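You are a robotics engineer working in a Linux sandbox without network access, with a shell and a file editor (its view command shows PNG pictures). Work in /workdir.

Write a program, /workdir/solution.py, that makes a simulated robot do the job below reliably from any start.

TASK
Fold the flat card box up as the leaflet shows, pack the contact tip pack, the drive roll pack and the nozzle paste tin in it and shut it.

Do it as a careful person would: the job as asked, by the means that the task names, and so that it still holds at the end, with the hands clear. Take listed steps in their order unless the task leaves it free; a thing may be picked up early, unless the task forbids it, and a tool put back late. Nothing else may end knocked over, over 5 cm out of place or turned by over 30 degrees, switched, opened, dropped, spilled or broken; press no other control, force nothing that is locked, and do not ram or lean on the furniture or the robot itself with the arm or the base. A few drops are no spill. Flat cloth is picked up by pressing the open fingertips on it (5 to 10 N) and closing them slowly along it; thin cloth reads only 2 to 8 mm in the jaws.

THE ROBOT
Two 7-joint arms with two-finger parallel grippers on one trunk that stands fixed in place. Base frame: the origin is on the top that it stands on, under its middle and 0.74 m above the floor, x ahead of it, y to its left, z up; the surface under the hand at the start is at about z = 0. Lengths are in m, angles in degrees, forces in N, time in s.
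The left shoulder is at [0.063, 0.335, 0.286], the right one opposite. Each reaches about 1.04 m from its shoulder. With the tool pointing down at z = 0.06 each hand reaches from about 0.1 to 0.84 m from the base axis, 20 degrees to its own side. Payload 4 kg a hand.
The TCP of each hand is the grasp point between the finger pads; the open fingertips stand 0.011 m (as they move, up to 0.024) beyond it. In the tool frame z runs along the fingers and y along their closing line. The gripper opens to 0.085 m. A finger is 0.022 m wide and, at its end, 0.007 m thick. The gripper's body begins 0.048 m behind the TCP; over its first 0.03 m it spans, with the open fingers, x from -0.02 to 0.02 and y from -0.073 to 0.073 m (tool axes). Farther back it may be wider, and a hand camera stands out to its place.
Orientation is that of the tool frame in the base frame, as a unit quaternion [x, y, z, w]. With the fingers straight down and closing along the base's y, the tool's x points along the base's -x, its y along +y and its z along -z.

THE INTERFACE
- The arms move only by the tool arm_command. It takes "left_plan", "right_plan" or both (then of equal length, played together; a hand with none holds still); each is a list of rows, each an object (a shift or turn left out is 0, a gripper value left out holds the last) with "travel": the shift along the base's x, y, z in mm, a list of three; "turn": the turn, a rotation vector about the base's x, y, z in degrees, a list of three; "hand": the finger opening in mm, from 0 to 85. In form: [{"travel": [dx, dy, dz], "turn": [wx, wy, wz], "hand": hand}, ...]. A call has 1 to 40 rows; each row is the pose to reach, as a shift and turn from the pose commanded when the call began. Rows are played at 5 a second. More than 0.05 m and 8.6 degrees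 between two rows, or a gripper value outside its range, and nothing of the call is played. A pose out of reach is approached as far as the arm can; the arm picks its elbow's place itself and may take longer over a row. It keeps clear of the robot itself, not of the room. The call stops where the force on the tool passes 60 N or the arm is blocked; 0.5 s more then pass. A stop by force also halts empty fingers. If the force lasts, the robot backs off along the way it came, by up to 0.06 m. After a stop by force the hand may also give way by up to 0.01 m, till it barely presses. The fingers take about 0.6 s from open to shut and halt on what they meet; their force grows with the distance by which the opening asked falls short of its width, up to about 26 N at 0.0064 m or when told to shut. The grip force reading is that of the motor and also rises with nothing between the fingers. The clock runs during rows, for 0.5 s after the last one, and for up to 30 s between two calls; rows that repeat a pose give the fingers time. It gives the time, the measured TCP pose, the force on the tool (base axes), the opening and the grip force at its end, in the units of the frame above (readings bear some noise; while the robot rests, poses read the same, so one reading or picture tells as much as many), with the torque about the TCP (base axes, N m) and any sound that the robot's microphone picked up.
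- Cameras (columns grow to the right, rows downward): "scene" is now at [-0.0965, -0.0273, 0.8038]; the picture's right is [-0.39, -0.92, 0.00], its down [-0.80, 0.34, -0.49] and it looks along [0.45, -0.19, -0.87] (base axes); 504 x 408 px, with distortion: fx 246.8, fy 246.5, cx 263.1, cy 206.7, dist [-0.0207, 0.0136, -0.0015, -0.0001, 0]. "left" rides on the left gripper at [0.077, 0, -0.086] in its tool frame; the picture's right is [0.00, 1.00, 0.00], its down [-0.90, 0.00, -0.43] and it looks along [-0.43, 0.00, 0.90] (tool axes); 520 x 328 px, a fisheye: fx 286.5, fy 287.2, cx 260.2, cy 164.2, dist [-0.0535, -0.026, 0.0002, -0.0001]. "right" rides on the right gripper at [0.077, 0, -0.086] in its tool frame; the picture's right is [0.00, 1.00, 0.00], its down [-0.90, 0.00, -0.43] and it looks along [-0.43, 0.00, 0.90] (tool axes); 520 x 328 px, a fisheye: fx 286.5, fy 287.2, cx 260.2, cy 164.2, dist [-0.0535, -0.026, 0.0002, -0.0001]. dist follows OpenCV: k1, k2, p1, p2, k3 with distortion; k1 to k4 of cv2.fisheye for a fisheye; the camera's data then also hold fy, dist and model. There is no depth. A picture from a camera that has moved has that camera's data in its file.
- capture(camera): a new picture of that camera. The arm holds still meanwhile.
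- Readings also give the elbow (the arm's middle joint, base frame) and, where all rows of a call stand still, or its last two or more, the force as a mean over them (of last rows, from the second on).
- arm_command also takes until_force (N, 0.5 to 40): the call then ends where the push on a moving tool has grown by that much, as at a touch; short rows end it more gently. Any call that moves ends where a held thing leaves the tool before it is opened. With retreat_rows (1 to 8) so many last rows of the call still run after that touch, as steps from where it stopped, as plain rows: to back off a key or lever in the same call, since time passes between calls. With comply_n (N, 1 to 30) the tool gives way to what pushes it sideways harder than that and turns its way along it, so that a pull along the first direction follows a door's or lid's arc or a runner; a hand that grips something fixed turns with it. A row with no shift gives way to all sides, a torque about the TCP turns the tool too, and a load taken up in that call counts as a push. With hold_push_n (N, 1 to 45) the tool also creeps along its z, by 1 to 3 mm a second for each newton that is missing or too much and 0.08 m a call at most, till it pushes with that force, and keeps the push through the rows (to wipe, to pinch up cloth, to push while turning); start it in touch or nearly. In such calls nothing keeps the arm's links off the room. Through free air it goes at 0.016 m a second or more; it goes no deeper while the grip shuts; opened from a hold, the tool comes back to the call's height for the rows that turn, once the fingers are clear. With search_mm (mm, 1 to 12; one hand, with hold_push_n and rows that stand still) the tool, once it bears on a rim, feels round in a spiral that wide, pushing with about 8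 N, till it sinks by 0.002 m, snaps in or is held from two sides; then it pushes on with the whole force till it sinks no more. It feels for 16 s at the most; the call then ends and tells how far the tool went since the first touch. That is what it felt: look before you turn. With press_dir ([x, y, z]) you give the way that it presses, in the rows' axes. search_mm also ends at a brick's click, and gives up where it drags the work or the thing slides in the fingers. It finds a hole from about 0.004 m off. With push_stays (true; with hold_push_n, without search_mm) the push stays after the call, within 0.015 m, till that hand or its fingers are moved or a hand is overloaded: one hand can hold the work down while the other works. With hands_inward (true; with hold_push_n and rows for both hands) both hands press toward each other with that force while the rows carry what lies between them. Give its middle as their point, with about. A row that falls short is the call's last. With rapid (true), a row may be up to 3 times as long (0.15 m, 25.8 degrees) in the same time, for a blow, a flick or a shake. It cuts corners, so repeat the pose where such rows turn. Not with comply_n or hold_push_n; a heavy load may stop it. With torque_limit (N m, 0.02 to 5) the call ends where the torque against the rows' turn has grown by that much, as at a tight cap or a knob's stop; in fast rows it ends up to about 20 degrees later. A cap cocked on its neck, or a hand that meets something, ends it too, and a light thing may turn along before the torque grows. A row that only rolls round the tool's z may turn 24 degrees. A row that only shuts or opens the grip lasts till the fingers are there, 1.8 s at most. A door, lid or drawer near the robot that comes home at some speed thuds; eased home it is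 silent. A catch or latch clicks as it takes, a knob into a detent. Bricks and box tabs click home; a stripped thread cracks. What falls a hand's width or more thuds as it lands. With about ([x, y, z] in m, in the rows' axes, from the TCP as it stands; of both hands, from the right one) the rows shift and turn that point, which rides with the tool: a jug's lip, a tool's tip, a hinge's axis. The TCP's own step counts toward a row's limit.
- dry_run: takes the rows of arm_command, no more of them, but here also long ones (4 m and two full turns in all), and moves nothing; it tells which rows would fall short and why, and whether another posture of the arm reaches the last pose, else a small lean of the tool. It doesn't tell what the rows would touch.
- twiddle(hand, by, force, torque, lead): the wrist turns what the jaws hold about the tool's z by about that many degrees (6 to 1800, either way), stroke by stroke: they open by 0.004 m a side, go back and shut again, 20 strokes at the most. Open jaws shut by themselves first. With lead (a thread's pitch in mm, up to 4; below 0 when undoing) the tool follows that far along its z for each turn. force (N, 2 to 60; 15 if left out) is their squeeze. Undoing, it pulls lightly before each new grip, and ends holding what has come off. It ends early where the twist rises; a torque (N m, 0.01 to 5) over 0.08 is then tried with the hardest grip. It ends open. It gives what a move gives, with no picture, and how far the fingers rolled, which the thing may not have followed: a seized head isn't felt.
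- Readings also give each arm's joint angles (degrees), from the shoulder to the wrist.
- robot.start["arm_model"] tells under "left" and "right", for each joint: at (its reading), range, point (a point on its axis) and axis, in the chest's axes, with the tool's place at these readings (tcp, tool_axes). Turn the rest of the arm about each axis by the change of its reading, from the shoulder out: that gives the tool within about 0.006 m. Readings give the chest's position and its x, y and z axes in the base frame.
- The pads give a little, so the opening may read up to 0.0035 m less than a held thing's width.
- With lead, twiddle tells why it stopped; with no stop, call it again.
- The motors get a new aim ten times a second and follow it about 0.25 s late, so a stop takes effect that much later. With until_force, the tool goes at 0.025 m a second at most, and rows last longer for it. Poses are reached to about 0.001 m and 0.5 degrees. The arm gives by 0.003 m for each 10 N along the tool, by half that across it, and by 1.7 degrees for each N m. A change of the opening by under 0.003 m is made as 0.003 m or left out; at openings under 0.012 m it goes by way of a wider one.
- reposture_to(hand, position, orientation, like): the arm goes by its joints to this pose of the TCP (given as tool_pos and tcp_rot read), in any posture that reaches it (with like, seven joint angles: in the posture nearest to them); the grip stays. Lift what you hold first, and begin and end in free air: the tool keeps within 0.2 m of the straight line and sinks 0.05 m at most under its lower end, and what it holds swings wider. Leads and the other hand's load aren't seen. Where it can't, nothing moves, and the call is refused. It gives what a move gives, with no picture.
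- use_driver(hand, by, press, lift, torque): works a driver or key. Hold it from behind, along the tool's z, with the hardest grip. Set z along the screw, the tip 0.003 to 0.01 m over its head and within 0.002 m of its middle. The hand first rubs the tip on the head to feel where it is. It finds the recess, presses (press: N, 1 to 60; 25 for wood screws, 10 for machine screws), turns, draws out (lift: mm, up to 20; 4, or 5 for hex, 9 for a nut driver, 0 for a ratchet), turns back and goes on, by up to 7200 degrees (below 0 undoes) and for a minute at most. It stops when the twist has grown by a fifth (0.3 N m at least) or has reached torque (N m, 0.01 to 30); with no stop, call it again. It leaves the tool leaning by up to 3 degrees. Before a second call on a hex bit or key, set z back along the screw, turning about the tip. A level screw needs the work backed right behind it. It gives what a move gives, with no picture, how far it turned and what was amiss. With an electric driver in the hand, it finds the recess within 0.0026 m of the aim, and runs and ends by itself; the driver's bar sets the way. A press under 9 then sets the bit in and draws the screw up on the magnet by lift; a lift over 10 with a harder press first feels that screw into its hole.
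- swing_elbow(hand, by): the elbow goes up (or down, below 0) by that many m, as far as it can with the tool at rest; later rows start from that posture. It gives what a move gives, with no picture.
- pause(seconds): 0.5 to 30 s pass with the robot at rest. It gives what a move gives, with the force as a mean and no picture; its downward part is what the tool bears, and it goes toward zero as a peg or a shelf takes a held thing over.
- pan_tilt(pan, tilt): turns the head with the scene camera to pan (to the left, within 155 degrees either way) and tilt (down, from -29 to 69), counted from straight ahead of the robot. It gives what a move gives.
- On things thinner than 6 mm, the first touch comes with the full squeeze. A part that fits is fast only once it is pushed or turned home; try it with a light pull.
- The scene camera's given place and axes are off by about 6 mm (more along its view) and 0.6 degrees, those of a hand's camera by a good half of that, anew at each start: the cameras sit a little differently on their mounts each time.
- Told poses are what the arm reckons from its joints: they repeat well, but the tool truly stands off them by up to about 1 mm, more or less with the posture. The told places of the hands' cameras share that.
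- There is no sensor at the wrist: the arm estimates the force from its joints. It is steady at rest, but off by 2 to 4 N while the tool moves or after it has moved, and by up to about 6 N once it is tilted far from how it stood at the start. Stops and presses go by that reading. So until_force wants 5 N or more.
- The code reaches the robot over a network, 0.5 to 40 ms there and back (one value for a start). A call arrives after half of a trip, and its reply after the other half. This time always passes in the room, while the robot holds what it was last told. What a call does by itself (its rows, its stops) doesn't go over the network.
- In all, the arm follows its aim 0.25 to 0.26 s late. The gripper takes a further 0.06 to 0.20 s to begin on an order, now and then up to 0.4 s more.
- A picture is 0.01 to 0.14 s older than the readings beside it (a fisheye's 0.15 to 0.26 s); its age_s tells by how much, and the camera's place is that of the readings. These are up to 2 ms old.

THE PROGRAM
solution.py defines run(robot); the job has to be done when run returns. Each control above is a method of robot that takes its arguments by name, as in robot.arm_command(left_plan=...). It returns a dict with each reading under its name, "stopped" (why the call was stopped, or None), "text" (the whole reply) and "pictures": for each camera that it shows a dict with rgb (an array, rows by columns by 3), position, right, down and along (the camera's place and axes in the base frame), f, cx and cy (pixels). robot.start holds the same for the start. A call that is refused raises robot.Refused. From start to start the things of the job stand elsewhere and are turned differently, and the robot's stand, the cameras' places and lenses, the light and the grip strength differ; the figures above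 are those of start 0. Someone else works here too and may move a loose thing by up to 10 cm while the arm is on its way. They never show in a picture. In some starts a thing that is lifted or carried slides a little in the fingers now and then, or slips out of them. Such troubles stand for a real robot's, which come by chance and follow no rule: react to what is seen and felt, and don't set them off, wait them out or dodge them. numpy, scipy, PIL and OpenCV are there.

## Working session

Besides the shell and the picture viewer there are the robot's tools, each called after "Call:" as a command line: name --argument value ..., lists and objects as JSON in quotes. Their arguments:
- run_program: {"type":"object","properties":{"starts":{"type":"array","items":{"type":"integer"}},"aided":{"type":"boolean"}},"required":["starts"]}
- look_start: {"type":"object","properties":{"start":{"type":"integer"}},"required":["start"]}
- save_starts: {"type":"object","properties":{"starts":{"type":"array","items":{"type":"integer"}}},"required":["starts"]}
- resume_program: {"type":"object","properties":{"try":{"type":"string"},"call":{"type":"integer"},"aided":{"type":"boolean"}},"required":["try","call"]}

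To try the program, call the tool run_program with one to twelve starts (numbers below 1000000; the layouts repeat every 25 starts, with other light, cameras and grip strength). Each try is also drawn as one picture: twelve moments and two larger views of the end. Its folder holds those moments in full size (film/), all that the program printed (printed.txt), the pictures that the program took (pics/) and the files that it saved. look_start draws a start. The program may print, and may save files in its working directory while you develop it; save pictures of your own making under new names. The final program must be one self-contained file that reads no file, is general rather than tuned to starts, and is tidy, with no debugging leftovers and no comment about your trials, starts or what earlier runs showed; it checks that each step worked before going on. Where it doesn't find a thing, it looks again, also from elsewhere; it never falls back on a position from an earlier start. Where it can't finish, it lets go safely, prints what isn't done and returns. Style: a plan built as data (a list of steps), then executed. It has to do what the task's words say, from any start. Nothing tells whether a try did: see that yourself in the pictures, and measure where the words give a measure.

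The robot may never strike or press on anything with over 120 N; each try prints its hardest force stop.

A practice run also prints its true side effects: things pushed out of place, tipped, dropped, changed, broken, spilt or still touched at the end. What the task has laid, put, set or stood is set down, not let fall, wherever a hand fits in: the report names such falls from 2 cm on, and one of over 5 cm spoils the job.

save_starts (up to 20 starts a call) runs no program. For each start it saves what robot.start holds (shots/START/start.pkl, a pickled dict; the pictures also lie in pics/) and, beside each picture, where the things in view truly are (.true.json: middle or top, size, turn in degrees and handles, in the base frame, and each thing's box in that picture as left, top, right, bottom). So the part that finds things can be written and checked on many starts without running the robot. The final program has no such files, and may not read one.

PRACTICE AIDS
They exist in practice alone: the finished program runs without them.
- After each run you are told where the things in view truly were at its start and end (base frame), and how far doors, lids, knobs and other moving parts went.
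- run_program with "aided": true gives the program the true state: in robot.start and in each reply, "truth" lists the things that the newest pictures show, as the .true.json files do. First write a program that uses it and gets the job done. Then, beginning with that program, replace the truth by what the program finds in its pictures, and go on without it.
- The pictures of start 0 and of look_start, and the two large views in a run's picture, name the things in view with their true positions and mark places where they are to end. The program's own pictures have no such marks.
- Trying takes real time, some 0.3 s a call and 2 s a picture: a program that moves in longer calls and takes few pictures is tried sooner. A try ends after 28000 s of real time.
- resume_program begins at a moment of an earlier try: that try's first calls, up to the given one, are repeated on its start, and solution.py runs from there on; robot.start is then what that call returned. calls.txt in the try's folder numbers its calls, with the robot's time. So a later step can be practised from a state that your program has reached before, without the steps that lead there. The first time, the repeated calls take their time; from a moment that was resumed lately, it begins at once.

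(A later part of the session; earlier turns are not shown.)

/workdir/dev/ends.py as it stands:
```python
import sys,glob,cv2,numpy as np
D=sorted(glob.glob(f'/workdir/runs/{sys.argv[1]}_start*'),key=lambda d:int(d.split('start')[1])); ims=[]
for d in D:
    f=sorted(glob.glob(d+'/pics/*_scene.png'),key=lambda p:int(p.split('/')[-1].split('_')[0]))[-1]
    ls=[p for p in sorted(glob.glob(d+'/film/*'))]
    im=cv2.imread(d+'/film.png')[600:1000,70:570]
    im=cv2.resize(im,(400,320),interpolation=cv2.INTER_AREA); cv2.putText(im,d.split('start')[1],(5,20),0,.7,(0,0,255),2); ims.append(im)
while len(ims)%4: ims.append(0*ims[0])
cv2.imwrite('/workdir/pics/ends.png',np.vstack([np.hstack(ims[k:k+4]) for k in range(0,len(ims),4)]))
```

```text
start 73011: the program ran to its end; ended at 986 s after 639 calls; force stops 0; side effects: none; picture: runs/102_start73011/film.png
truly, at the start (base frame, m): flat card box middle [0.273, -0.413, 0.002], turned 19.0 degrees; contact tip pack middle [0.491, -0.542, 0.009], turned -123.0 degrees; flat card box inside top [0.272, -0.411, 0.003], turned 19.0 degrees; drive roll pack middle [0.427, -0.637, 0.009], turned -52.0 degrees; nozzle paste tin middle [0.578, -0.592, 0.01], turned -117.0 degrees; leaflet middle [0.52, -0.192, 0.133], turned -45.0 degrees; flat card box inner wall middle [0.325, -0.567, 0.002], turned to -0.0 degrees (shut 90.0, open 0.0); flat card box right front ear middle [0.413, -0.474, 0.002], turned to -0.0 degrees (shut 90.0, open 0.0); flat card box wall top middle [0.316, -0.539, 0.002], turned to -0.0 degrees (shut 90.0, open 0.0); flat card box front wall middle [0.306, -0.511, 0.002], turned to -0.0 degrees (shut 90.0, open 0.0); flat card box right side middle [0.38, -0.377, 0.002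], turned to -0.0 degrees (shut 90.0, open 0.0); flat card box right lid wing middle [0.304, -0.186, 0.002], turned to 0.0 degrees (shut 90.0, open 0.0); flat card box left front ear middle [0.199, -0.546, 0.002], turned to -0.0 degrees (shut 90.0, open 0.0); flat card box right back ear middle [0.347, -0.28, 0.002], turned to 0.0 degrees (shut 90.0, open 0.0); flat card box left side middle [0.166, -0.449, 0.002], turned to -0.0 degrees (shut 90.0, open 0.0)
truly, at the end (base frame, m): flat card box middle [0.283, -0.276, 0.002], turned -137.0 degrees; flat card box wall top middle [0.232, -0.223, 0.055], turned to 80.0 degrees (shut 90.0, open 0.0); flat card box front wall middle [0.23, -0.22, 0.028], turned to 89.6 degrees (shut 90.0, open 0.0); flat card box lid flap middle [0.238, -0.229, 0.034], turned to 87.8 degrees (shut 90.0, open 0.0); flat card box inner wall middle [0.235, -0.225, 0.03], turned to 99.1 degrees (shut 90.0, open 0.0); flat card box left side middle [0.345, -0.217, 0.028], turned to 90.5 degrees (shut 90.0, open 0.0)
truly, parts that move: flat card box inner wall turns from 90 (shut) to 0 (open) degrees: -0 at the start, -0 to 110.4 on the way, 99.1 at the end; flat card box right front ear turns from 90 (shut) to 0 (open) degrees: -0 at the start, -75.8 to 172.1 on the way, 89.6 at the end; flat card box wall top turns from 90 (shut) to 0 (open) degrees: -0 at the start, -0 to 97.1 on the way, 80 at the end; flat card box front wall turns from 90 (shut) to 0 (open) degrees: -0 at the start, -0 to 91.2 on the way, 89.6 at the end; flat card box right side turns from 90 (shut) to 0 (open) degrees: -0 at the start, -0 to 160.2 on the way, 89.8 at the end; flat card box right lid wing turns from 90 (shut) to 0 (open) degrees: 0 at the start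, 0 to 159 on the way, 93.1 at the end; flat card box left front ear turns from 90 (shut) to 0 (open) degrees: -0 at the start, -72.9 to 172.1 on the way, 89.6 at the end; flat card box right back ear turns from 90 (shut) to 0 (open) degrees: 0 at the start, -75.8 to 172.1 on the way, 90.2 at the end
Done: raise the right side
Done: raise the left side
Done: fold the left back ear in
Done: fold the right front ear in
Done: fold the right back ear in
Done: fold the left front ear in
Done: roll the front wall over the ears and lock it
Done: bend the lid's flap up as a handle
Done: fold the back wall up and lay the lid back
Done: fold the lid's flap
Done: fold the lid's left wing
Done: fold the lid's right wing
Done: pack the contact tip pack
Done: pack the drive roll pack
Done: pack the nozzle paste tin
Done: shut the lid and tuck it in

start 74022: the program ran to its end; ended at 1168 s after 761 calls; force stops 0; side effects: none; picture: runs/102_start74022/film.png
truly, at the start (base frame, m): flat card box middle [0.285, -0.459, 0.002], turned 31.0 degrees; contact tip pack middle [0.592, -0.578, 0.009], turned -149.0 degrees; flat card box inside top [0.284, -0.458, 0.003], turned 31.0 degrees; drive roll pack middle [0.48, -0.703, 0.009], turned 59.0 degrees; nozzle paste tin middle [0.465, -0.544, 0.01], turned -100.0 degrees; flat card box right front ear middle [0.434, -0.488, 0.002], turned to -0.0 degrees (shut 90.0, open 0.0); flat card box front wall middle [0.338, -0.547, 0.002], turned to -0.0 degrees (shut 90.0, open 0.0); flat card box wall top middle [0.354, -0.573, 0.002], turned to -0.0 degrees (shut 90.0, open 0.0); flat card box right side middle [0.381, -0.4, 0.002], turned to -0.0 degrees (shut 90.0, open 0.0); flat card box inner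 wall middle [0.369, -0.598, 0.002], turned to -0.0 degrees (shut 90.0, open 0.0); leaflet middle [0.517, -0.232, 0.133], turned -56.0 degrees; flat card box right back ear middle [0.328, -0.313, 0.002], turned to 0.0 degrees (shut 90.0, open 0.0); flat card box left front ear middle [0.241, -0.606, 0.002], turned to -0.0 degrees (shut 90.0, open 0.0); flat card box back wall middle [0.231, -0.371, 0.002], turned to -0.0 degrees (shut 90.0, open 0.0); flat card box left side middle [0.188, -0.518, 0.002], turned to -0.0 degrees (shut 90.0, open 0.0); flat card box left back ear middle [0.135, -0.431, 0.002], turned to 0.0 degrees (shut 90.0, open 0.0)
truly, at the end (base frame, m): leaflet middle [0.517, -0.232, 0.133], turned -56.0 degrees; flat card box back wall middle [0.273, -0.287, 0.028], turned to 87.8 degrees (shut 90.0, open 0.0); flat card box right lid wing middle [0.381, -0.306, 0.032], turned to 91.1 degrees (shut 90.0, open 0.0); flat card box lid middle [0.311, -0.347, 0.052], turned to 93.9 degrees (shut 90.0, open 0.0); flat card box right side middle [0.388, -0.307, 0.028], turned to 90.8 degrees (shut 90.0, open 0.0)
truly, parts that move: flat card box right front ear turns from 90 (shut) to 0 (open) degrees: -0 at the start, -75.7 to 172.1 on the way, 89.6 at the end; flat card box front wall turns from 90 (shut) to 0 (open) degrees: -0 at the start, -0 to 90.4 on the way, 89.5 at the end; flat card box wall top turns from 90 (shut) to 0 (open) degrees: -0 at the start, -0 to 98.5 on the way, 81.3 at the end; flat card box right side turns from 90 (shut) to 0 (open) degrees: -0 at the start, -0 to 160.1 on the way, 90.8 at the end; flat card box inner wall turns from 90 (shut) to 0 (open) degrees: -0 at the start, -0 to 108.5 on the way, 97.8 at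 the end; flat card box right back ear turns from 90 (shut) to 0 (open) degrees: 0 at the start, -75.7 to 172.1 on the way, 90.5 at the end; flat card box left front ear turns from 90 (shut) to 0 (open) degrees: -0 at the start, -72.5 to 172.1 on the way, 89.6 at the end; flat card box back wall turns from 90 (shut) to 0 (open) degrees: -0 at the start, -0.1 to 90.5 on the way, 87.8 at the end
Done: raise the right side
Setback: the box is not where it was
Done: raise the left side
Done: fold the left front ear in
Done: fold the right back ear in
Done: fold the left back ear in
Done: fold the right front ear in
Done: roll the front wall over the ears and lock it
Done: bend the lid's flap up as a handle
Done: fold the back wall up and lay the lid back
Done: fold the lid's left wing
Done: fold the lid's flap
Done: fold the lid's right wing
Done: pack the contact tip pack
Done: pack the drive roll pack
Done: pack the nozzle paste tin
Done: shut the lid and tuck it in

start 75004: the program ran to its end; ended at 1031 s after 633 calls; force stops 0; side effects: none; picture: runs/102_start75004/film.png
truly, at the start (base frame, m): flat card box middle [0.312, -0.304, 0.002], turned 65.0 degrees; contact tip pack middle [0.554, -0.432, 0.009], turned -88.0 degrees; flat card box inside top [0.31, -0.303, 0.003], turned 65.0 degrees; drive roll pack middle [0.451, -0.591, 0.009], turned 137.0 degrees; nozzle paste tin middle [0.393, -0.641, 0.01], turned 107.0 degrees; leaflet middle [0.486, -0.093, 0.133], turned -48.0 degrees; flat card box left front ear middle [0.357, -0.449, 0.002], turned to -0.0 degrees (shut 90.0, open 0.0); flat card box inner wall middle [0.459, -0.372, 0.002], turned to -0.0 degrees (shut 90.0, open 0.0); flat card box wall top middle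 [0.432, -0.359, 0.002], turned to -0.0 degrees (shut 90.0, open 0.0); flat card box front wall middle [0.405, -0.347, 0.002], turned to -0.0 degrees (shut 90.0, open 0.0); flat card box right back ear middle [0.266, -0.158, 0.002], turned to 0.0 degrees (shut 90.0, open 0.0); flat card box right side middle [0.359, -0.201, 0.002], turned to -0.0 degrees (shut 90.0, open 0.0); flat card box left side middle [0.264, -0.406, 0.002], turned to -0.0 degrees (shut 90.0, open 0.0); flat card box right front ear middle [0.452, -0.244, 0.002], turned to -0.0 degrees (shut 90.0, open 0.0); flat card box right lid wing middle [0.169, -0.125, 0.002], turned to 0.0 degrees (shut 90.0, open 0.0); flat card box back wall middle [0.218, -0.26, 0.002], turned to -0.0 degrees (shut 90.0, open 0.0)
truly, at the end (base frame, m): flat card box middle [0.339, -0.307, 0.002], turned 164.0 degrees; leaflet middle [0.486, -0.093, 0.133], turned -48.0 degrees; flat card box wall top middle [0.359, -0.236, 0.055], turned to 81.1 degrees (shut 90.0, open 0.0); flat card box front wall middle [0.36, -0.233, 0.028], turned to 89.5 degrees (shut 90.0, open 0.0); flat card box inner wall middle [0.358, -0.24, 0.029], turned to 98.0 degrees (shut 90.0, open 0.0); flat card box lid flap middle [0.357, -0.244, 0.031], turned to 86.9 degrees (shut 90.0, open 0.0)
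truly, parts that move: flat card box left front ear turns from 90 (shut) to 0 (open) degrees: -0 at the start, -72.4 to 172 on the way, 89.6 at the end; flat card box inner wall turns from 90 (shut) to 0 (open) degrees: -0 at the start, -0 to 109.3 on the way, 98 at the end; flat card box wall top turns from 90 (shut) to 0 (open) degrees: -0 at the start, -0 to 96.9 on the way, 81.1 at the end; flat card box front wall turns from 90 (shut) to 0 (open) degrees: -0 at the start, -0.1 to 91.2 on the way, 89.5 at the end; flat card box right back ear turns from 90 (shut) to 0 (open) degrees: 0 at the start, -70 to 172 on the way, 90.6 at the end; flat card box right side turns from 90 (shut) to 0 (open) degrees: -0 at the start, -0 to 158.4 on the way, 90.2 at the end; flat card box left side turns from 90 (shut) to 0 (open) degrees: -0 at the start, -0 to 159.1 on the way, 91 at the end; flat card box right front ear turns from 90 (shut) to 0 (open) degrees: -0 at the start, -70.1 to 172 on the way, 89.6 at the end
Done: raise the right side
Done: raise the left side
Done: fold the right back ear in
Done: fold the left front ear in
Done: fold the left back ear in
Done: fold the right front ear in
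Done: roll the front wall over the ears and lock it
Done: bend the lid's flap up as a handle
Done: fold the back wall up and lay the lid back
Done: fold the lid's left wing
Done: fold the lid's flap
Done: fold the lid's right wing
Done: pack the contact tip pack
Done: pack the drive roll pack
Done: pack the nozzle paste tin
Done: shut the lid and tuck it in
```

```bash
cd /workdir && export OMP_NUM_THREADS=1 OPENBLAS_NUM_THREADS=1 && python3 dev/ends.py 102
```

```text
(no output)
```

View /workdir/pics/ends.png

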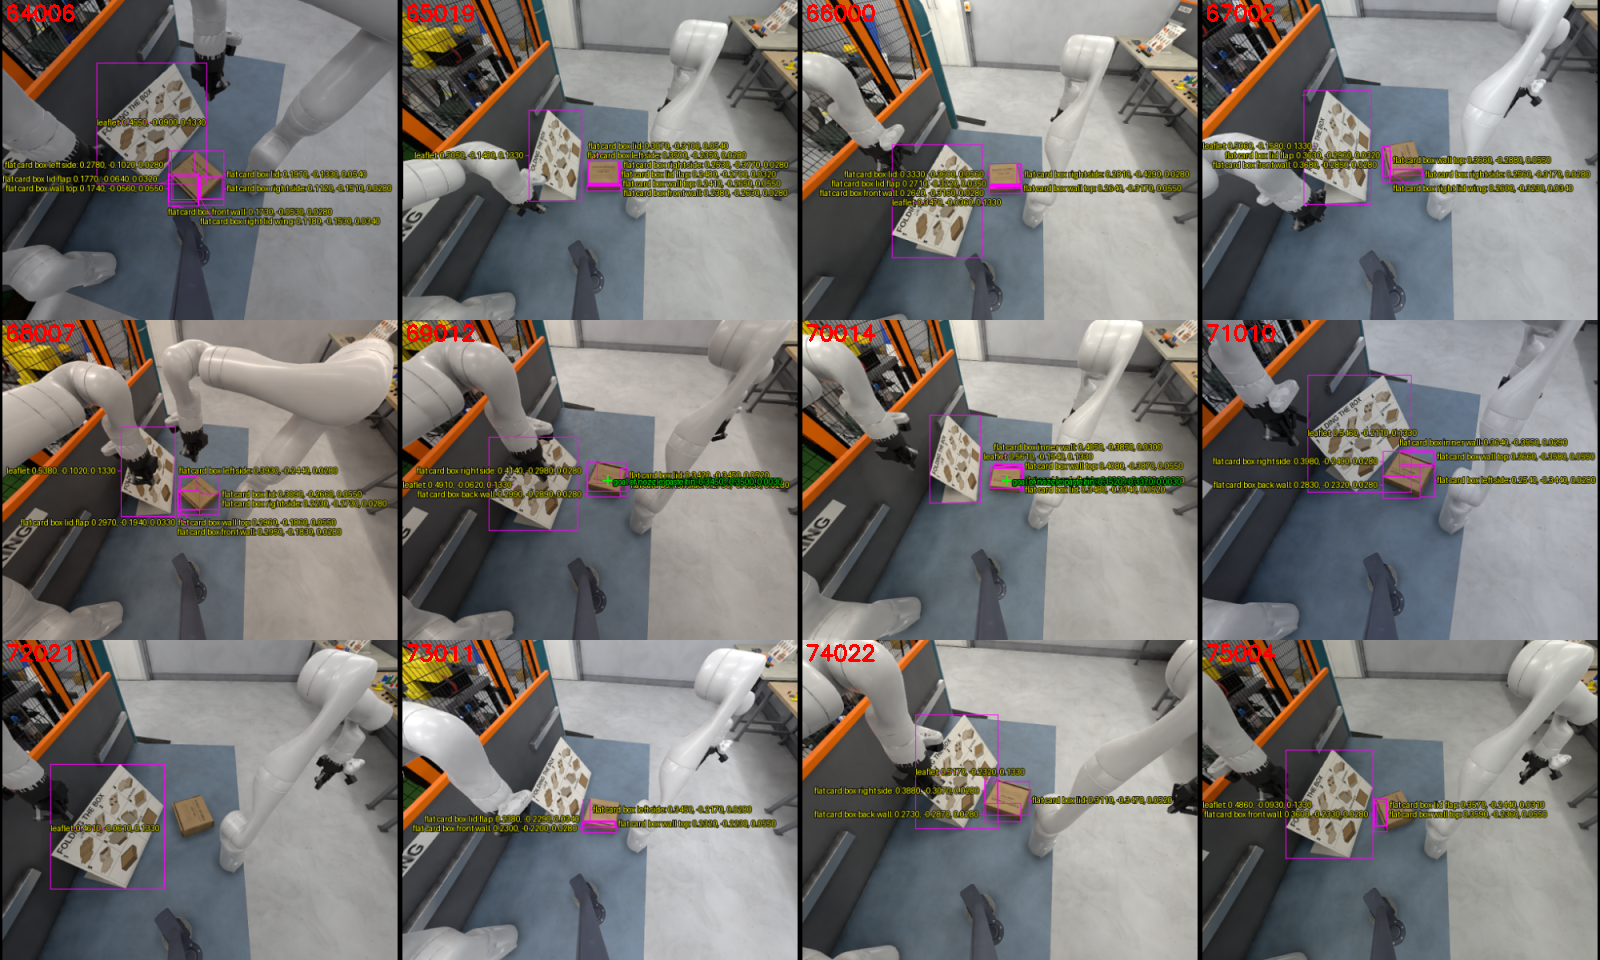

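Call:
run_program --starts '[76001,77009,78013,79016,80017,81018,82020,83003,84005,85015,86023,87024]'

```text
start 76001: the program ran to its end; ended at 1204 s after 775 calls; force stops 0; side effects: none; picture: runs/103_start76001/film.png
truly, at the start (base frame, m): flat card box middle [0.166, 0.147, 0.002], turned 174.0 degrees; contact tip pack middle [0.255, 0.374, 0.009], turned -73.0 degrees; flat card box inside top [0.166, 0.146, 0.003], turned 174.0 degrees; drive roll pack middle [0.205, 0.482, 0.009], turned -174.0 degrees; nozzle paste tin middle [0.211, 0.615, 0.01], turned 180.0 degrees; flat card box left back ear middle [0.268, 0.034, 0.002], turned to 0.0 degrees (shut 90.0, open 0.0); flat card box left side middle [0.278, 0.136, 0.002], turned to -0.0 degrees (shut 90.0, open 0.0); flat card box left lid wing middle [0.247, -0.066, 0.002], turned to 0.0 degrees (shut 90.0, open 0.0); flat card box left front ear middle [0.288, 0.238, 0.002], turned to -0.0 degrees (shut 90.0, open 0.0); flat card box back wall middle [0.155, 0.045, 0.002], turned to -0.0 degrees (shut 90.0, open 0.0); flat card box lid middle [0.145, -0.053, 0.002], turned to 0.0 degrees (shut 90.0, open 0.0); flat card box front wall middle [0.176, 0.25, 0.002], turned to -0.0 degrees (shut 90.0, open 0.0); flat card box inner wall middle [0.182, 0.309, 0.002], turned to -0.0 degrees (shut 90.0, open 0.0); flat card box wall top middle [0.179, 0.28, 0.002], turned to -0.0 degrees (shut 90.0, open 0.0)
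truly, at the end (base frame, m): flat card box middle [0.21, -0.097, 0.002], turned -43.0 degrees; flat card box right lid wing middle [0.272, -0.15, 0.034], turned to 91.9 degrees (shut 90.0, open 0.0); flat card box right side middle [0.273, -0.157, 0.028], turned to 89.8 degrees (shut 90.0, open 0.0); flat card box right back ear middle [0.302, -0.084, 0.028], turned to 90.1 degrees (shut 90.0, open 0.0); flat card box lid middle [0.215, -0.092, 0.054], turned to 92.4 degrees (shut 90.0, open 0.0); flat card box wall top middle [0.159, -0.151, 0.055], turned to 80.3 degrees (shut 90.0, open 0.0); flat card box back wall middle [0.263, -0.041, 0.028], turned to 87.7 degrees (shut 90.0, open 0.0); flat card box lid flap middle [0.165, -0.145, 0.032], turned to 87.4 degrees (shut 90.0, open 0.0); flat card box inner wall middle [0.162, -0.148, 0.03], turned to 98.8 degrees (shut 90.0, open 0.0); flat card box front wall middle [0.157, -0.153, 0.028], turned to 89.6 degrees (shut 90.0, open 0.0); flat card box left side middle [0.148, -0.038, 0.028], turned to 91.1 degrees (shut 90.0, open 0.0)
truly, parts that move: flat card box left back ear turns from 90 (shut) to 0 (open) degrees: 0 at the start, -69.3 to 172 on the way, 90.5 at the end; flat card box left side turns from 90 (shut) to 0 (open) degrees: -0 at the start, -0 to 158.1 on the way, 91.1 at the end; flat card box left lid wing turns from 90 (shut) to 0 (open) degrees: 0 at the start, 0 to 156.8 on the way, 91.3 at the end; flat card box left front ear turns from 90 (shut) to 0 (open) degrees: -0 at the start, -69.3 to 172 on the way, 89.6 at the end; flat card box back wall turns from 90 (shut) to 0 (open) degrees: -0 at the start, -0.3 to 90.5 on the way, 87.7 at the end; flat card box lid turns from 90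 (shut) to 0 (open) degrees: 0 at the start, -0.2 to 92.4 on the way, 92.4 at the end; flat card box front wall turns from 90 (shut) to 0 (open) degrees: -0 at the start, -0 to 90.6 on the way, 89.6 at the end; flat card box inner wall turns from 90 (shut) to 0 (open) degrees: -0 at the start, -0.1 to 109.5 on the way, 98.8 at the end
Done: raise the right side
Done: raise the left side
Done: fold the left front ear in
Done: fold the left back ear in
Done: fold the right front ear in
Done: fold the right back ear in
Done: roll the front wall over the ears and lock it
Done: bend the lid's flap up as a handle
Done: fold the back wall up and lay the lid back
Done: fold the lid's left wing
Done: fold the lid's flap
Done: fold the lid's right wing
Done: pack the contact tip pack
Done: pack the drive roll pack
Done: pack the nozzle paste tin
Done: shut the lid and tuck it in

start 77009: the program ran to its end; ended at 1164 s after 761 calls; force stops 0; side effects: none; picture: runs/103_start77009/film.png
truly, at the start (base frame, m): flat card box middle [0.184, -0.057, 0.002], turned -174.0 degrees; contact tip pack middle [0.215, 0.224, 0.009], turned -176.0 degrees; flat card box inside top [0.184, -0.059, 0.003], turned -174.0 degrees; drive roll pack middle [0.036, 0.155, 0.009], turned 165.0 degrees; nozzle paste tin middle [0.269, 0.147, 0.01], turned -27.0 degrees; flat card box left back ear middle [0.308, -0.147, 0.002], turned to 0.0 degrees (shut 90.0, open 0.0); flat card box left side middle [0.297, -0.045, 0.002], turned to -0.0 degrees (shut 90.0, open 0.0); flat card box left front ear middle [0.285, 0.057, 0.002], turned to -0.0 degrees (shut 90.0, open 0.0); flat card box left lid wing middle [0.308, -0.249, 0.002], turned to 0.0 degrees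 (shut 90.0, open 0.0); flat card box back wall middle [0.195, -0.16, 0.002], turned to -0.0 degrees (shut 90.0, open 0.0)
truly, at the end (base frame, m): flat card box middle [0.23, -0.003, 0.002], turned 177.0 degrees; flat card box wall top middle [0.235, 0.07, 0.055], turned to 79.8 degrees (shut 90.0, open 0.0); flat card box front wall middle [0.235, 0.073, 0.028], turned to 89.6 degrees (shut 90.0, open 0.0); flat card box inner wall middle [0.234, 0.066, 0.03], turned to 99.3 degrees (shut 90.0, open 0.0); flat card box lid flap middle [0.234, 0.062, 0.031], turned to 86.9 degrees (shut 90.0, open 0.0); flat card box left side middle [0.317, -0.008, 0.028], turned to 90.7 degrees (shut 90.0, open 0.0); flat card box lid middle [0.23, -0.01, 0.054], turned to 92.9 degrees (shut 90.0, open 0.0); flat card box back wall middle [0.226, -0.081, 0.028], turned to 87.8 degrees (shut 90.0, open 0.0); flat card box right side middle [0.144, 0.001, 0.028], turned to 90.7 degrees (shut 90.0, open 0.0)
truly, parts that move: flat card box left back ear turns from 90 (shut) to 0 (open) degrees: 0 at the start, -73.2 to 172.1 on the way, 91.3 at the end; flat card box left side turns from 90 (shut) to 0 (open) degrees: -0 at the start, -0 to 159.4 on the way, 90.7 at the end; flat card box left front ear turns from 90 (shut) to 0 (open) degrees: -0 at the start, -73.2 to 172.1 on the way, 89.6 at the end; flat card box left lid wing turns from 90 (shut) to 0 (open) degrees: 0 at the start, 0 to 157.6 on the way, 92.5 at the end; flat card box back wall turns from 90 (shut) to 0 (open) degrees: -0 at the start, -0.4 to 90.6 on the way, 87.8 at the end; flat card box inner wall turns from 90 (shut) to 0 (open) degrees: -0 at the start, -0 to 109.6 on the way, 99.3 at the end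; flat card box wall top turns from 90 (shut) to 0 (open) degrees: -0 at the start, -0.1 to 96.6 on the way, 79.8 at the end; flat card box front wall turns from 90 (shut) to 0 (open) degrees: -0 at the start, -0.1 to 90.5 on the way, 89.6 at the end
Done: raise the right side
Done: raise the left side
Done: fold the left front ear in
Done: fold the right front ear in
Done: fold the right back ear in
Done: fold the left back ear in
Done: roll the front wall over the ears and lock it
Done: bend the lid's flap up as a handle
Done: fold the back wall up and lay the lid back
Done: fold the lid's flap
Done: fold the lid's left wing
Done: fold the lid's right wing
Done: pack the contact tip pack
Setback: the arm stopped in row 3 (right hand): the held thing left the tool; the commanded pose is now the measured one
Once more: pack the drive roll pack
Done: pack the drive roll pack
Done: pack the nozzle paste tin
Done: shut the lid and tuck it in

start 78013: the program ran to its end; ended at 1110 s after 736 calls; force stops 0; side effects: none; picture: runs/103_start78013/film.png
truly, at the start (base frame, m): flat card box middle [0.085, -0.167, 0.002], turned -177.0 degrees; contact tip pack middle [0.155, 0.272, 0.009], turned 142.0 degrees; flat card box inside top [0.085, -0.168, 0.003], turned -177.0 degrees; drive roll pack middle [0.246, 0.243, 0.009], turned -83.0 degrees; nozzle paste tin middle [0.131, 0.107, 0.01], turned -119.0 degrees; flat card box left front ear middle [0.193, -0.059, 0.002], turned to -0.0 degrees (shut 90.0, open 0.0); flat card box left side middle [0.198, -0.161, 0.002], turned to -0.0 degrees (shut 90.0, open 0.0); flat card box inner wall middle [0.077, -0.004, 0.002], turned to -0.0 degrees (shut 90.0, open 0.0); flat card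 box wall top middle [0.078, -0.034, 0.002], turned to -0.0 degrees (shut 90.0, open 0.0); flat card box front wall middle [0.08, -0.063, 0.002], turned to -0.0 degrees (shut 90.0, open 0.0); flat card box left back ear middle [0.203, -0.263, 0.002], turned to 0.0 degrees (shut 90.0, open 0.0)
truly, at the end (base frame, m): flat card box middle [0.223, -0.019, 0.002], turned -179.0 degrees; flat card box wall top middle [0.221, 0.055, 0.055], turned to 80.4 degrees (shut 90.0, open 0.0); flat card box front wall middle [0.221, 0.058, 0.028], turned to 89.6 degrees (shut 90.0, open 0.0); flat card box inner wall middle [0.221, 0.051, 0.03], turned to 98.7 degrees (shut 90.0, open 0.0); flat card box lid flap middle [0.221, 0.046, 0.031], turned to 86.9 degrees (shut 90.0, open 0.0); flat card box left lid wing middle [0.304, -0.021, 0.033], turned to 91.9 degrees (shut 90.0, open 0.0); flat card box left side middle [0.309, -0.017, 0.028], turned to 90.6 degrees (shut 90.0, open 0.0); flat card box lid middle [0.223, -0.026, 0.054], turned to 92.9 degrees (shut 90.0, open 0.0); flat card box back wall middle [0.224, -0.096, 0.028], turned to 87.7 degrees (shut 90.0, open 0.0); flat card box right lid wing middle [0.142, -0.025, 0.034], turned to 92.9 degrees (shut 90.0, open 0.0); flat card box right side middle [0.137, -0.021, 0.028], turned to 90.8 degrees (shut 90.0, open 0.0)
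truly, parts that move: flat card box left front ear turns from 90 (shut) to 0 (open) degrees: -0 at the start, -71.1 to 172 on the way, 89.6 at the end; flat card box left side turns from 90 (shut) to 0 (open) degrees: -0 at the start, -0 to 158.7 on the way, 90.6 at the end; flat card box inner wall turns from 90 (shut) to 0 (open) degrees: -0 at the start, -0 to 108.6 on the way, 98.7 at the end; flat card box wall top turns from 90 (shut) to 0 (open) degrees: -0 at the start, -0 to 98.4 on the way, 80.4 at the end; flat card box front wall turns from 90 (shut) to 0 (open) degrees: -0 at the start, -0.1 to 90.5 on the way, 89.6 at the end; flat card box left back ear turns from 90 (shut) to 0 (open) degrees: 0 at the start, -71.1 to 172 on the way, 90.2 at the end; flat card box left lid wing turns from 90 (shut) to 0 (open) degrees: 0 at the start, 0 to 157.4 on the way, 91.9 at the end; flat card box lid flap turns from 90 (shut) to 0 (open) degrees: 0 at the start, -20.7 to 119.4 on the way, 86.9 at the end
Done: raise the left side
Done: raise the right side
Done: fold the left back ear in
Done: fold the left front ear in
Done: fold the right front ear in
Done: fold the right back ear in
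Done: roll the front wall over the ears and lock it
Done: bend the lid's flap up as a handle
Done: fold the back wall up and lay the lid back
Done: fold the lid's flap
Done: fold the lid's left wing
Done: fold the lid's right wing
Done: pack the contact tip pack
Done: pack the drive roll pack
Done: pack the nozzle paste tin
Done: shut the lid and tuck it in

start 79016: the program ran to its end; ended at 1090 s after 713 calls; force stops 0; side effects: none; picture: runs/103_start79016/film.png
truly, at the start (base frame, m): flat card box middle [0.12, -0.17, 0.002], turned -163.0 degrees; contact tip pack middle [0.213, 0.136, 0.009], turned -141.0 degrees; flat card box inside top [0.121, -0.172, 0.003], turned -163.0 degrees; drive roll pack middle [0.135, 0.139, 0.009], turned -85.0 degrees; nozzle paste tin middle [0.174, 0.324, 0.01], turned -31.0 degrees; flat card box left side middle [0.229, -0.138, 0.002], turned to -0.0 degrees (shut 90.0, open 0.0); flat card box left back ear middle [0.258, -0.236, 0.002], turned to 0.0 degrees (shut 90.0, open 0.0); flat card box left front ear middle [0.199, -0.04, 0.002], turned to -0.0 degrees (shut 90.0, open 0.0); flat card box left lid wing middle [0.277, -0.337, 0.002], turned to 0.0 degrees (shut 90.0, open 0.0); flat card box back wall middle [0.15, -0.269, 0.002], turned to -0.0 degrees (shut 90.0, open 0.0); flat card box lid middle [0.178, -0.363, 0.002], turned to 0.0 degrees (shut 90.0, open 0.0); flat card box front wall middle [0.09, -0.071, 0.002], turned to -0.0 degrees (shut 90.0, open 0.0)
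truly, at the end (base frame, m): flat card box wall top middle [0.239, -0.263, 0.055], turned to 80.5 degrees (shut 90.0, open 0.0); flat card box back wall middle [0.246, -0.112, 0.028], turned to 87.8 degrees (shut 90.0, open 0.0); flat card box front wall middle [0.238, -0.266, 0.028], turned to 89.5 degrees (shut 90.0, open 0.0); flat card box inner wall middle [0.239, -0.259, 0.03], turned to 98.6 degrees (shut 90.0, open 0.0); flat card box lid flap middle [0.239, -0.254, 0.03], turned to 86.6 degrees (shut 90.0, open 0.0); flat card box right lid wing middle [0.323, -0.189, 0.033], turned to 92.6 degrees (shut 90.0, open 0.0); flat card box right side middle [0.328, -0.193, 0.028], turned to 90.2 degrees (shut 90.0, open 0.0); flat card box lid middle [0.242, -0.182, 0.053], turned to 93.2 degrees (shut 90.0, open 0.0); flat card box left lid wing middle [0.161, -0.181, 0.033], turned to 93.6 degrees (shut 90.0, open 0.0); flat card box left side middle [0.156, -0.185, 0.028], turned to 90.5 degrees (shut 90.0, open 0.0)
truly, parts that move: flat card box left side turns from 90 (shut) to 0 (open) degrees: -0 at the start, -0 to 158.9 on the way, 90.5 at the end; flat card box left back ear turns from 90 (shut) to 0 (open) degrees: 0 at the start, -71.7 to 172 on the way, 90.6 at the end; flat card box left front ear turns from 90 (shut) to 0 (open) degrees: -0 at the start, -71.8 to 172.1 on the way, 89.6 at the end; flat card box left lid wing turns from 90 (shut) to 0 (open) degrees: 0 at the start, 0 to 159.3 on the way, 93.6 at the end; flat card box back wall turns from 90 (shut) to 0 (open) degrees: -0 at the start, -0.4 to 90.5 on the way, 87.8 at the end; flat card box lid turns from 90 (shut) to 0 (open) degrees: 0 at the start, -1.1 to 93.2 on the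 way, 93.2 at the end; flat card box front wall turns from 90 (shut) to 0 (open) degrees: -0 at the start, -0 to 91.1 on the way, 89.5 at the end; flat card box lid flap turns from 90 (shut) to 0 (open) degrees: 0 at the start, -20.7 to 118.5 on the way, 86.6 at the end
Done: raise the left side
Done: raise the right side
Done: fold the left back ear in
Done: fold the left front ear in
Done: fold the right front ear in
Done: fold the right back ear in
Done: roll the front wall over the ears and lock it
Done: bend the lid's flap up as a handle
Done: fold the back wall up and lay the lid back
Done: fold the lid's flap
Done: fold the lid's right wing
Done: fold the lid's left wing
Done: pack the contact tip pack
Done: pack the drive roll pack
Done: pack the nozzle paste tin
Done: shut the lid and tuck it in

start 80017: the program ran to its end; ended at 1372 s after 880 calls; force stops 0; side effects: none; picture: runs/103_start80017/film.png
truly, at the start (base frame, m): flat card box middle [0.172, -0.17, 0.002], turned 162.0 degrees; contact tip pack middle [0.203, 0.308, 0.009], turned 42.0 degrees; flat card box inside top [0.171, -0.171, 0.003], turned 162.0 degrees; drive roll pack middle [0.208, 0.163, 0.009], turned -157.0 degrees; nozzle paste tin middle [0.037, 0.095, 0.01], turned -129.0 degrees; flat card box left front ear middle [0.311, -0.108, 0.002], turned to -0.0 degrees (shut 90.0, open 0.0); flat card box left side middle [0.279, -0.206, 0.002], turned to -0.0 degrees (shut 90.0, open 0.0); flat card box inner wall middle [0.223, -0.015, 0.002], turned to -0.0 degrees (shut 90.0, open 0.0); flat card box wall top middle [0.214, -0.043, 0.002], turned to -0.0 degrees (shut 90.0, open 0.0); flat card box front wall middle [0.204, -0.072,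 0.002], turned to -0.0 degrees (shut 90.0, open 0.0); flat card box left back ear middle [0.246, -0.303, 0.002], turned to 0.0 degrees (shut 90.0, open 0.0); flat card box right front ear middle [0.097, -0.037, 0.002], turned to -0.0 degrees (shut 90.0, open 0.0)
truly, at the end (base frame, m): flat card box middle [0.234, 0.0, 0.002], turned 172.0 degrees; flat card box left lid wing middle [0.314, -0.015, 0.033], turned to 92.9 degrees (shut 90.0, open 0.0); flat card box left side middle [0.32, -0.012, 0.028], turned to 90.8 degrees (shut 90.0, open 0.0); flat card box lid middle [0.233, -0.007, 0.053], turned to 93.1 degrees (shut 90.0, open 0.0); flat card box wall top middle [0.244, 0.073, 0.055], turned to 80.5 degrees (shut 90.0, open 0.0); flat card box back wall middle [0.224, -0.077, 0.028], turned to 87.7 degrees (shut 90.0, open 0.0); flat card box front wall middle [0.245, 0.076, 0.028], turned to 89.6 degrees (shut 90.0, open 0.0); flat card box lid flap middle [0.243, 0.064, 0.03], turned to 86.7 degrees (shut 90.0, open 0.0); flat card box inner wall middle [0.244, 0.069, 0.03], turned to 98.6 degrees (shut 90.0, open 0.0); flat card box right side middle [0.149, 0.011, 0.028], turned to 90.6 degrees (shut 90.0, open 0.0)
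truly, parts that move: flat card box left front ear turns from 90 (shut) to 0 (open) degrees: -0 at the start, -75.2 to 172 on the way, 89.6 at the end; flat card box left side turns from 90 (shut) to 0 (open) degrees: -0 at the start, -0 to 160.1 on the way, 90.8 at the end; flat card box inner wall turns from 90 (shut) to 0 (open) degrees: -0 at the start, -0 to 109.5 on the way, 98.6 at the end; flat card box wall top turns from 90 (shut) to 0 (open) degrees: -0 at the start, -0 to 96.7 on the way, 80.5 at the end; flat card box front wall turns from 90 (shut) to 0 (open) degrees: -0 at the start, -0.1 to 90.6 on the way, 89.6 at the end; flat card box left back ear turns from 90 (shut) to 0 (open) degrees: 0 at the start, -75.1 to 172 on the way, 90.6 at the end; flat card box right front ear turns from 90 (shut) to 0 (open) degrees: -0 at the start, -76.2 to 172 on the way, 89.6 at the end; flat card box left lid wing turns from 90 (shut) to 0 (open) degrees: 0 at the start, 0 to 159.2 on the way, 92.9 at the end
Done: raise the right side
Done: raise the left side
Done: fold the left back ear in
Done: fold the left front ear in
Done: fold the right front ear in
Done: set the nozzle paste tin aside
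Done: set the drive roll pack aside
Done: set the contact tip pack aside
Done: fold the right back ear in
Done: roll the front wall over the ears and lock it
Done: bend the lid's flap up as a handle
Done: fold the back wall up and lay the lid back
Done: fold the lid's left wing
Done: fold the lid's flap
Done: fold the lid's right wing
Done: pack the contact tip pack
Done: pack the drive roll pack
Setback: the fingers did not close on the nozzle paste tin
Once more: pack the nozzle paste tin
Done: pack the nozzle paste tin
Done: shut the lid and tuck it in

start 81018: the program ran to its end; ended at 1106 s after 715 calls; force stops 0; side effects: none; picture: runs/103_start81018/film.png
truly, at the start (base frame, m): flat card box middle [0.095, -0.137, 0.002], turned -179.0 degrees; contact tip pack middle [0.225, 0.176, 0.009], turned 38.0 degrees; flat card box inside top [0.095, -0.138, 0.003], turned -179.0 degrees; drive roll pack middle [0.099, 0.143, 0.009], turned 174.0 degrees; nozzle paste tin middle [0.004, 0.205, 0.01], turned -13.0 degrees; flat card box left front ear middle [0.207, -0.033, 0.002], turned to -0.0 degrees (shut 90.0, open 0.0); flat card box left side middle [0.208, -0.136, 0.002], turned to -0.0 degrees (shut 90.0, open 0.0); flat card box inner wall middle [0.093, 0.026, 0.002], turned to -0.0 degrees (shut 90.0, open 0.0); flat card box wall top middle [0.094, -0.004, 0.002], turned to -0.0 degrees (shut 90.0, open 0.0); flat card box front wall middle [0.094, -0.033, 0.002], turned to -0.0 degrees (shut 90.0, open 0.0); flat card box left back ear middle [0.209, -0.238, 0.002], turned to 0.0 degrees (shut 90.0, open 0.0)
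truly, at the end (base frame, m): flat card box wall top middle [0.246, 0.066, 0.055], turned to 79.9 degrees (shut 90.0, open 0.0); flat card box front wall middle [0.247, 0.069, 0.028], turned to 89.6 degrees (shut 90.0, open 0.0); flat card box inner wall middle [0.246, 0.062, 0.03], turned to 99.2 degrees (shut 90.0, open 0.0); flat card box left side middle [0.32, -0.02, 0.028], turned to 91.0 degrees (shut 90.0, open 0.0); flat card box lid middle [0.234, -0.014, 0.053], turned to 93.4 degrees (shut 90.0, open 0.0); flat card box back wall middle [0.223, -0.084, 0.028], turned to 87.7 degrees (shut 90.0, open 0.0); flat card box right lid wing middle [0.154, 0.001, 0.033], turned to 91.5 degrees (shut 90.0, open 0.0); flat card box right side middle [0.15, 0.006, 0.028], turned to 90.5 degrees (shut 90.0, open 0.0)
truly, parts that move: flat card box left front ear turns from 90 (shut) to 0 (open) degrees: -0 at the start, -73.7 to 172 on the way, 89.6 at the end; flat card box left side turns from 90 (shut) to 0 (open) degrees: -0 at the start, -0 to 159.5 on the way, 91 at the end; flat card box inner wall turns from 90 (shut) to 0 (open) degrees: -0 at the start, -0 to 109.1 on the way, 99.2 at the end; flat card box wall top turns from 90 (shut) to 0 (open) degrees: -0 at the start, -0 to 92.2 on the way, 79.9 at the end; flat card box front wall turns from 90 (shut) to 0 (open) degrees: -0 at the start, -0.1 to 90.6 on the way, 89.6 at the end; flat card box left back ear turns from 90 (shut) to 0 (open) degrees: 0 at the start, -73.7 to 172 on the way, 90.3 at the end; flat card box left lid wing turns from 90 (shut) to 0 (open) degrees: 0 at the start, 0 to 158.2 on the way, 92.4 at the end; flat card box back wall turns from 90 (shut) to 0 (open) degrees: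 -0 at the start, -0.3 to 90.5 on the way, 87.7 at the end
Done: raise the left side
Done: raise the right side
Done: fold the left front ear in
Done: fold the left back ear in
Done: fold the right back ear in
Done: fold the right front ear in
Done: roll the front wall over the ears and lock it
Done: bend the lid's flap up as a handle
Done: fold the back wall up and lay the lid back
Done: fold the lid's left wing
Done: fold the lid's flap
Done: fold the lid's right wing
Done: pack the contact tip pack
Done: pack the drive roll pack
Done: pack the nozzle paste tin
Done: shut the lid and tuck it in

start 82020: the program ran to its end; ended at 1218 s after 798 calls; force stops 0; side effects: none; picture: runs/103_start82020/film.png
truly, at the start (base frame, m): flat card box middle [0.15, 0.168, 0.002], turned 171.0 degrees; contact tip pack middle [0.253, 0.497, 0.009], turned 29.0 degrees; flat card box inside top [0.149, 0.166, 0.003], turned 171.0 degrees; drive roll pack middle [0.145, 0.636, 0.009], turned -132.0 degrees; nozzle paste tin middle [0.168, 0.452, 0.01], turned 74.0 degrees; flat card box left back ear middle [0.245, 0.049, 0.002], turned to 0.0 degrees (shut 90.0, open 0.0); flat card box left side middle [0.262, 0.15, 0.002], turned to -0.0 degrees (shut 90.0, open 0.0); flat card box left lid wing middle [0.219, -0.05, 0.002], turned to 0.0 degrees (shut 90.0, open 0.0); flat card box back wall middle [0.134, 0.066, 0.002], turned to -0.0 degrees (shut 90.0, open 0.0); flat card box left front ear middle [0.277, 0.252, 0.002], turned to -0.0 degrees (shut 90.0, open 0.0); flat card box lid middle [0.119, -0.031, 0.002], turned to 0.0 degrees (shut 90.0, open 0.0); flat card box lid flap middle [0.104, -0.123, 0.002], turned to 0.0 degrees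 (shut 90.0, open 0.0); flat card box front wall middle [0.166, 0.27, 0.002], turned to -0.0 degrees (shut 90.0, open 0.0)
truly, at the end (base frame, m): flat card box wall top middle [0.23, 0.085, 0.055], turned to 80.6 degrees (shut 90.0, open 0.0); flat card box lid flap middle [0.23, 0.093, 0.033], turned to 87.7 degrees (shut 90.0, open 0.0); flat card box front wall middle [0.229, 0.082, 0.028], turned to 89.5 degrees (shut 90.0, open 0.0); flat card box inner wall middle [0.23, 0.089, 0.03], turned to 98.5 degrees (shut 90.0, open 0.0); flat card box lid middle [0.232, 0.165, 0.055], turned to 92.0 degrees (shut 90.0, open 0.0); flat card box left lid wing middle [0.151, 0.165, 0.035], turned to 93.9 degrees (shut 90.0, open 0.0); flat card box right lid wing middle [0.313, 0.16, 0.035], turned to 92.3 degrees (shut 90.0, open 0.0); flat card box left side middle [0.146, 0.161, 0.028], turned to 91.0 degrees (shut 90.0, open 0.0); flat card box right side middle [0.318, 0.156, 0.028], turned to 89.8 degrees (shut 90.0, open 0.0); flat card box back wall middle [0.234, 0.236, 0.028], turned to 87.7 degrees (shut 90.0, open 0.0)
truly, parts that move: flat card box left back ear turns from 90 (shut) to 0 (open) degrees: 0 at the start, -71.7 to 172 on the way, 90.8 at the end; flat card box left side turns from 90 (shut) to 0 (open) degrees: -0 at the start, -0 to 158.9 on the way, 91 at the end; flat card box left lid wing turns from 90 (shut) to 0 (open) degrees: 0 at the start, 0 to 160.7 on the way, 93.9 at the end; flat card box back wall turns from 90 (shut) to 0 (open) degrees: -0 at the start, -0.4 to 90.5 on the way, 87.7 at the end; flat card box left front ear turns from 90 (shut) to 0 (open) degrees: -0 at the start, -71.7 to 172 on the way, 89.6 at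 the end; flat card box lid turns from 90 (shut) to 0 (open) degrees: 0 at the start, -0.3 to 92.2 on the way, 92 at the end; flat card box lid flap turns from 90 (shut) to 0 (open) degrees: 0 at the start, -20.4 to 120.3 on the way, 87.7 at the end; flat card box front wall turns from 90 (shut) to 0 (open) degrees: -0 at the start, -0.1 to 90.5 on the way, 89.5 at the end
Done: raise the right side
Done: raise the left side
Done: fold the left front ear in
Done: fold the right front ear in
Done: fold the right back ear in
Done: fold the left back ear in
Done: roll the front wall over the ears and lock it
Done: bend the lid's flap up as a handle
Done: fold the back wall up and lay the lid back
Done: fold the lid's left wing
Done: fold the lid's flap
Done: fold the lid's right wing
Done: pack the contact tip pack
Setback: the drive roll pack is not where it was
Once more: pack the drive roll pack
Setback: the box is not where it was
Once more: pack the drive roll pack
Done: pack the drive roll pack
Setback: the fingers did not close on the nozzle paste tin
Once more: pack the nozzle paste tin
Done: pack the nozzle paste tin
Done: shut the lid and tuck it in

start 83003: the program ran to its end; ended at 1017 s after 661 calls; force stops 0; side effects: none; picture: runs/103_start83003/film.png
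truly, at the start (base frame, m): flat card box middle [0.212, -0.255, 0.002], turned 54.0 degrees; contact tip pack middle [0.249, -0.542, 0.009], turned 168.0 degrees; flat card box inside top [0.211, -0.254, 0.003], turned 54.0 degrees; drive roll pack middle [0.441, -0.374, 0.009], turned 118.0 degrees; nozzle paste tin middle [0.384, -0.522, 0.01], turned 131.0 degrees; leaflet middle [0.496, -0.1, 0.133], turned -51.0 degrees; flat card box right side middle [0.278, -0.163, 0.002], turned to -0.0 degrees (shut 90.0, open 0.0); flat card box right back ear middle [0.195, -0.103, 0.002], turned to 0.0 degrees (shut 90.0, open 0.0); flat card box right front ear middle [0.361, -0.223, 0.002], turned to -0.0 degrees (shut 90.0, open 0.0); flat card box inner wall middle [0.344, -0.35, 0.002], turned to -0.0 degrees (shut 90.0, open 0.0); flat card box right lid wing middle [0.106, -0.052, 0.002], turned to 0.0 degrees (shut 90.0, open 0.0); flat card box wall top middle [0.32, -0.333, 0.002], turned to -0.0 degrees (shut 90.0, open 0.0); flat card box left front ear middle [0.229, -0.406, 0.002], turned to -0.0 degrees (shut 90.0, open 0.0); flat card box front wall middle [0.296, -0.315, 0.002], turned to -0.0 degrees (shut 90.0, open 0.0); flat card box back wall middle [0.128, -0.194, 0.002], turned to -0.0 degrees (shut 90.0, open 0.0); flat card box lid middle [0.049, -0.137, 0.002], turned to 0.0 degrees (shut 90.0, open 0.0)
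truly, at the end (base frame, m): flat card box inside top [0.346, -0.343, 0.003], turned 38.0 degrees; leaflet middle [0.496, -0.1, 0.133], turned -51.0 degrees; flat card box back wall middle [0.3, -0.283, 0.028], turned to 87.8 degrees (shut 90.0, open 0.0); flat card box lid middle [0.343, -0.339, 0.052], turned to 93.9 degrees (shut 90.0, open 0.0); flat card box right lid wing middle [0.408, -0.292, 0.032], turned to 93.2 degrees (shut 90.0, open 0.0); flat card box right side middle [0.416, -0.292, 0.028], turned to 89.7 degrees (shut 90.0, open 0.0); flat card box left side middle [0.279, -0.397, 0.028], turned to 90.7 degrees (shut 90.0, open 0.0)
truly, parts that move: flat card box right side turns from 90 (shut) to 0 (open) degrees: -0 at the start, -0 to 160.3 on the way, 89.7 at the end; flat card box right back ear turns from 90 (shut) to 0 (open) degrees: 0 at the start, -76.1 to 172.1 on the way, 90.4 at the end; flat card box right front ear turns from 90 (shut) to 0 (open) degrees: -0 at the start, -76.1 to 172.1 on the way, 89.6 at the end; flat card box inner wall turns from 90 (shut) to 0 (open) degrees: -0 at the start, -0 to 108.4 on the way, 99.1 at the end; flat card box right lid wing turns from 90 (shut) to 0 (open) degrees: 0 at the start, 0 to 159.3 on the way, 93.2 at the end; flat card box wall top turns from 90 (shut) to 0 (open) degrees: -0 at the start, -0 to 92.4 on the way, 80 at the end; flat card box left front ear turns from 90 (shut) to 0 (open) degrees: -0 at the start, -76.7 to 172.1 on the way, 89.6 at the end; flat card box front wall turns from 90 (shut) to 0 (open) degrees: -0 at the start, -0.1 to 90.5 on the way, 89.6 at the end
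Done: raise the right side
Done: raise the left side
Done: fold the right front ear in
Done: fold the right back ear in
Done: fold the left front ear in
Done: fold the left back ear in
Done: roll the front wall over the ears and lock it
Done: bend the lid's flap up as a handle
Done: fold the back wall up and lay the lid back
Done: fold the lid's left wing
Done: fold the lid's flap
Done: fold the lid's right wing
Setback: the contact tip pack is not where it was
Once more: pack the contact tip pack
Done: pack the contact tip pack
Done: pack the drive roll pack
Done: pack the nozzle paste tin
Done: shut the lid and tuck it in

start 84005: the program ran to its end; ended at 2290 s after 1439 calls; force stops 0; side effects: spares paste on the floor; spares paste was dropped, not set down; picture: runs/103_start84005/film.png
truly, at the start (base frame, m): flat card box middle [0.274, -0.418, 0.002], turned 53.0 degrees; contact tip pack middle [0.557, -0.499, 0.009], turned -125.0 degrees; flat card box inside top [0.273, -0.417, 0.003], turned 53.0 degrees; drive roll pack middle [0.468, -0.67, 0.009], turned 155.0 degrees; nozzle paste tin middle [0.389, -0.617, 0.01], turned 118.0 degrees; leaflet middle [0.468, -0.148, 0.133], turned -54.0 degrees; flat card box left front ear middle [0.287, -0.57, 0.002], turned to -0.0 degrees (shut 90.0, open 0.0); flat card box left side middle [0.206, -0.508, 0.002], turned to -0.0 degrees (shut 90.0, open 0.0); flat card box inner wall middle [0.404, -0.516, 0.002], turned to -0.0 degrees (shut 90.0, open 0.0); flat card box wall top middle [0.38, -0.498, 0.002], turned to -0.0 degrees (shut 90.0, open 0.0); flat card box front wall middle [0.357, -0.48, 0.002], turned to -0.0 degrees (shut 90.0, open 0.0); flat card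 box left back ear middle [0.124, -0.445, 0.002], turned to 0.0 degrees (shut 90.0, open 0.0); flat card box right back ear middle [0.261, -0.266, 0.002], turned to 0.0 degrees (shut 90.0, open 0.0); flat card box right lid wing middle [0.174, -0.212, 0.002], turned to 0.0 degrees (shut 90.0, open 0.0)
truly, at the end (base frame, m): flat card box middle [0.33, -0.35, 0.002], turned 134.0 degrees; contact tip pack middle [0.367, -0.356, 0.012], turned -136.0 degrees; flat card box inside top [0.329, -0.351, 0.003], turned 134.0 degrees; drive roll pack middle [0.324, -0.316, 0.012], turned -136.0 degrees; flat card box left lid wing middle [0.246, -0.542, 0.051], turned to 93.2 degrees (shut 90.0, open 0.0); flat card box left back ear middle [0.318, -0.44, 0.028], turned to 93.4 degrees (shut 90.0, open 0.0); flat card box left side middle [0.39, -0.412, 0.028], turned to 89.9 degrees (shut 90.0, open 0.0); flat card box lid flap middle [0.138, -0.533, 0.075], turned to 70.4 degrees (shut 90.0, open 0.0); flat card box lid middle [0.188, -0.486, 0.031], turned to 11.0 degrees (shut 90.0, open 0.0); flat card box back wall middle [0.256, -0.421, 0.005], turned to 7.2 degrees (shut 90.0, open 0.0); flat card box wall top middle [0.384, -0.299, 0.055], turned to 82.1 degrees (shut 90.0, open 0.0); flat card box right back ear middle [0.239, -0.359, 0.027], turned to 91.7 degrees (shut 90.0, open 0.0); flat card box inner wall middle [0.381, -0.302, 0.029], turned to 97.1 degrees (shut 90.0, open 0.0); flat card box right lid wing middle [0.134, -0.425, 0.051], turned to 92.1 degrees (shut 90.0, open 0.0); flat card box front wall middle [0.386, -0.297, 0.028], turned to 89.5 degrees (shut 90.0, open 0.0); flat card box right side middle [0.271, -0.288, 0.028], turned to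 91.3 degrees (shut 90.0, open 0.0)
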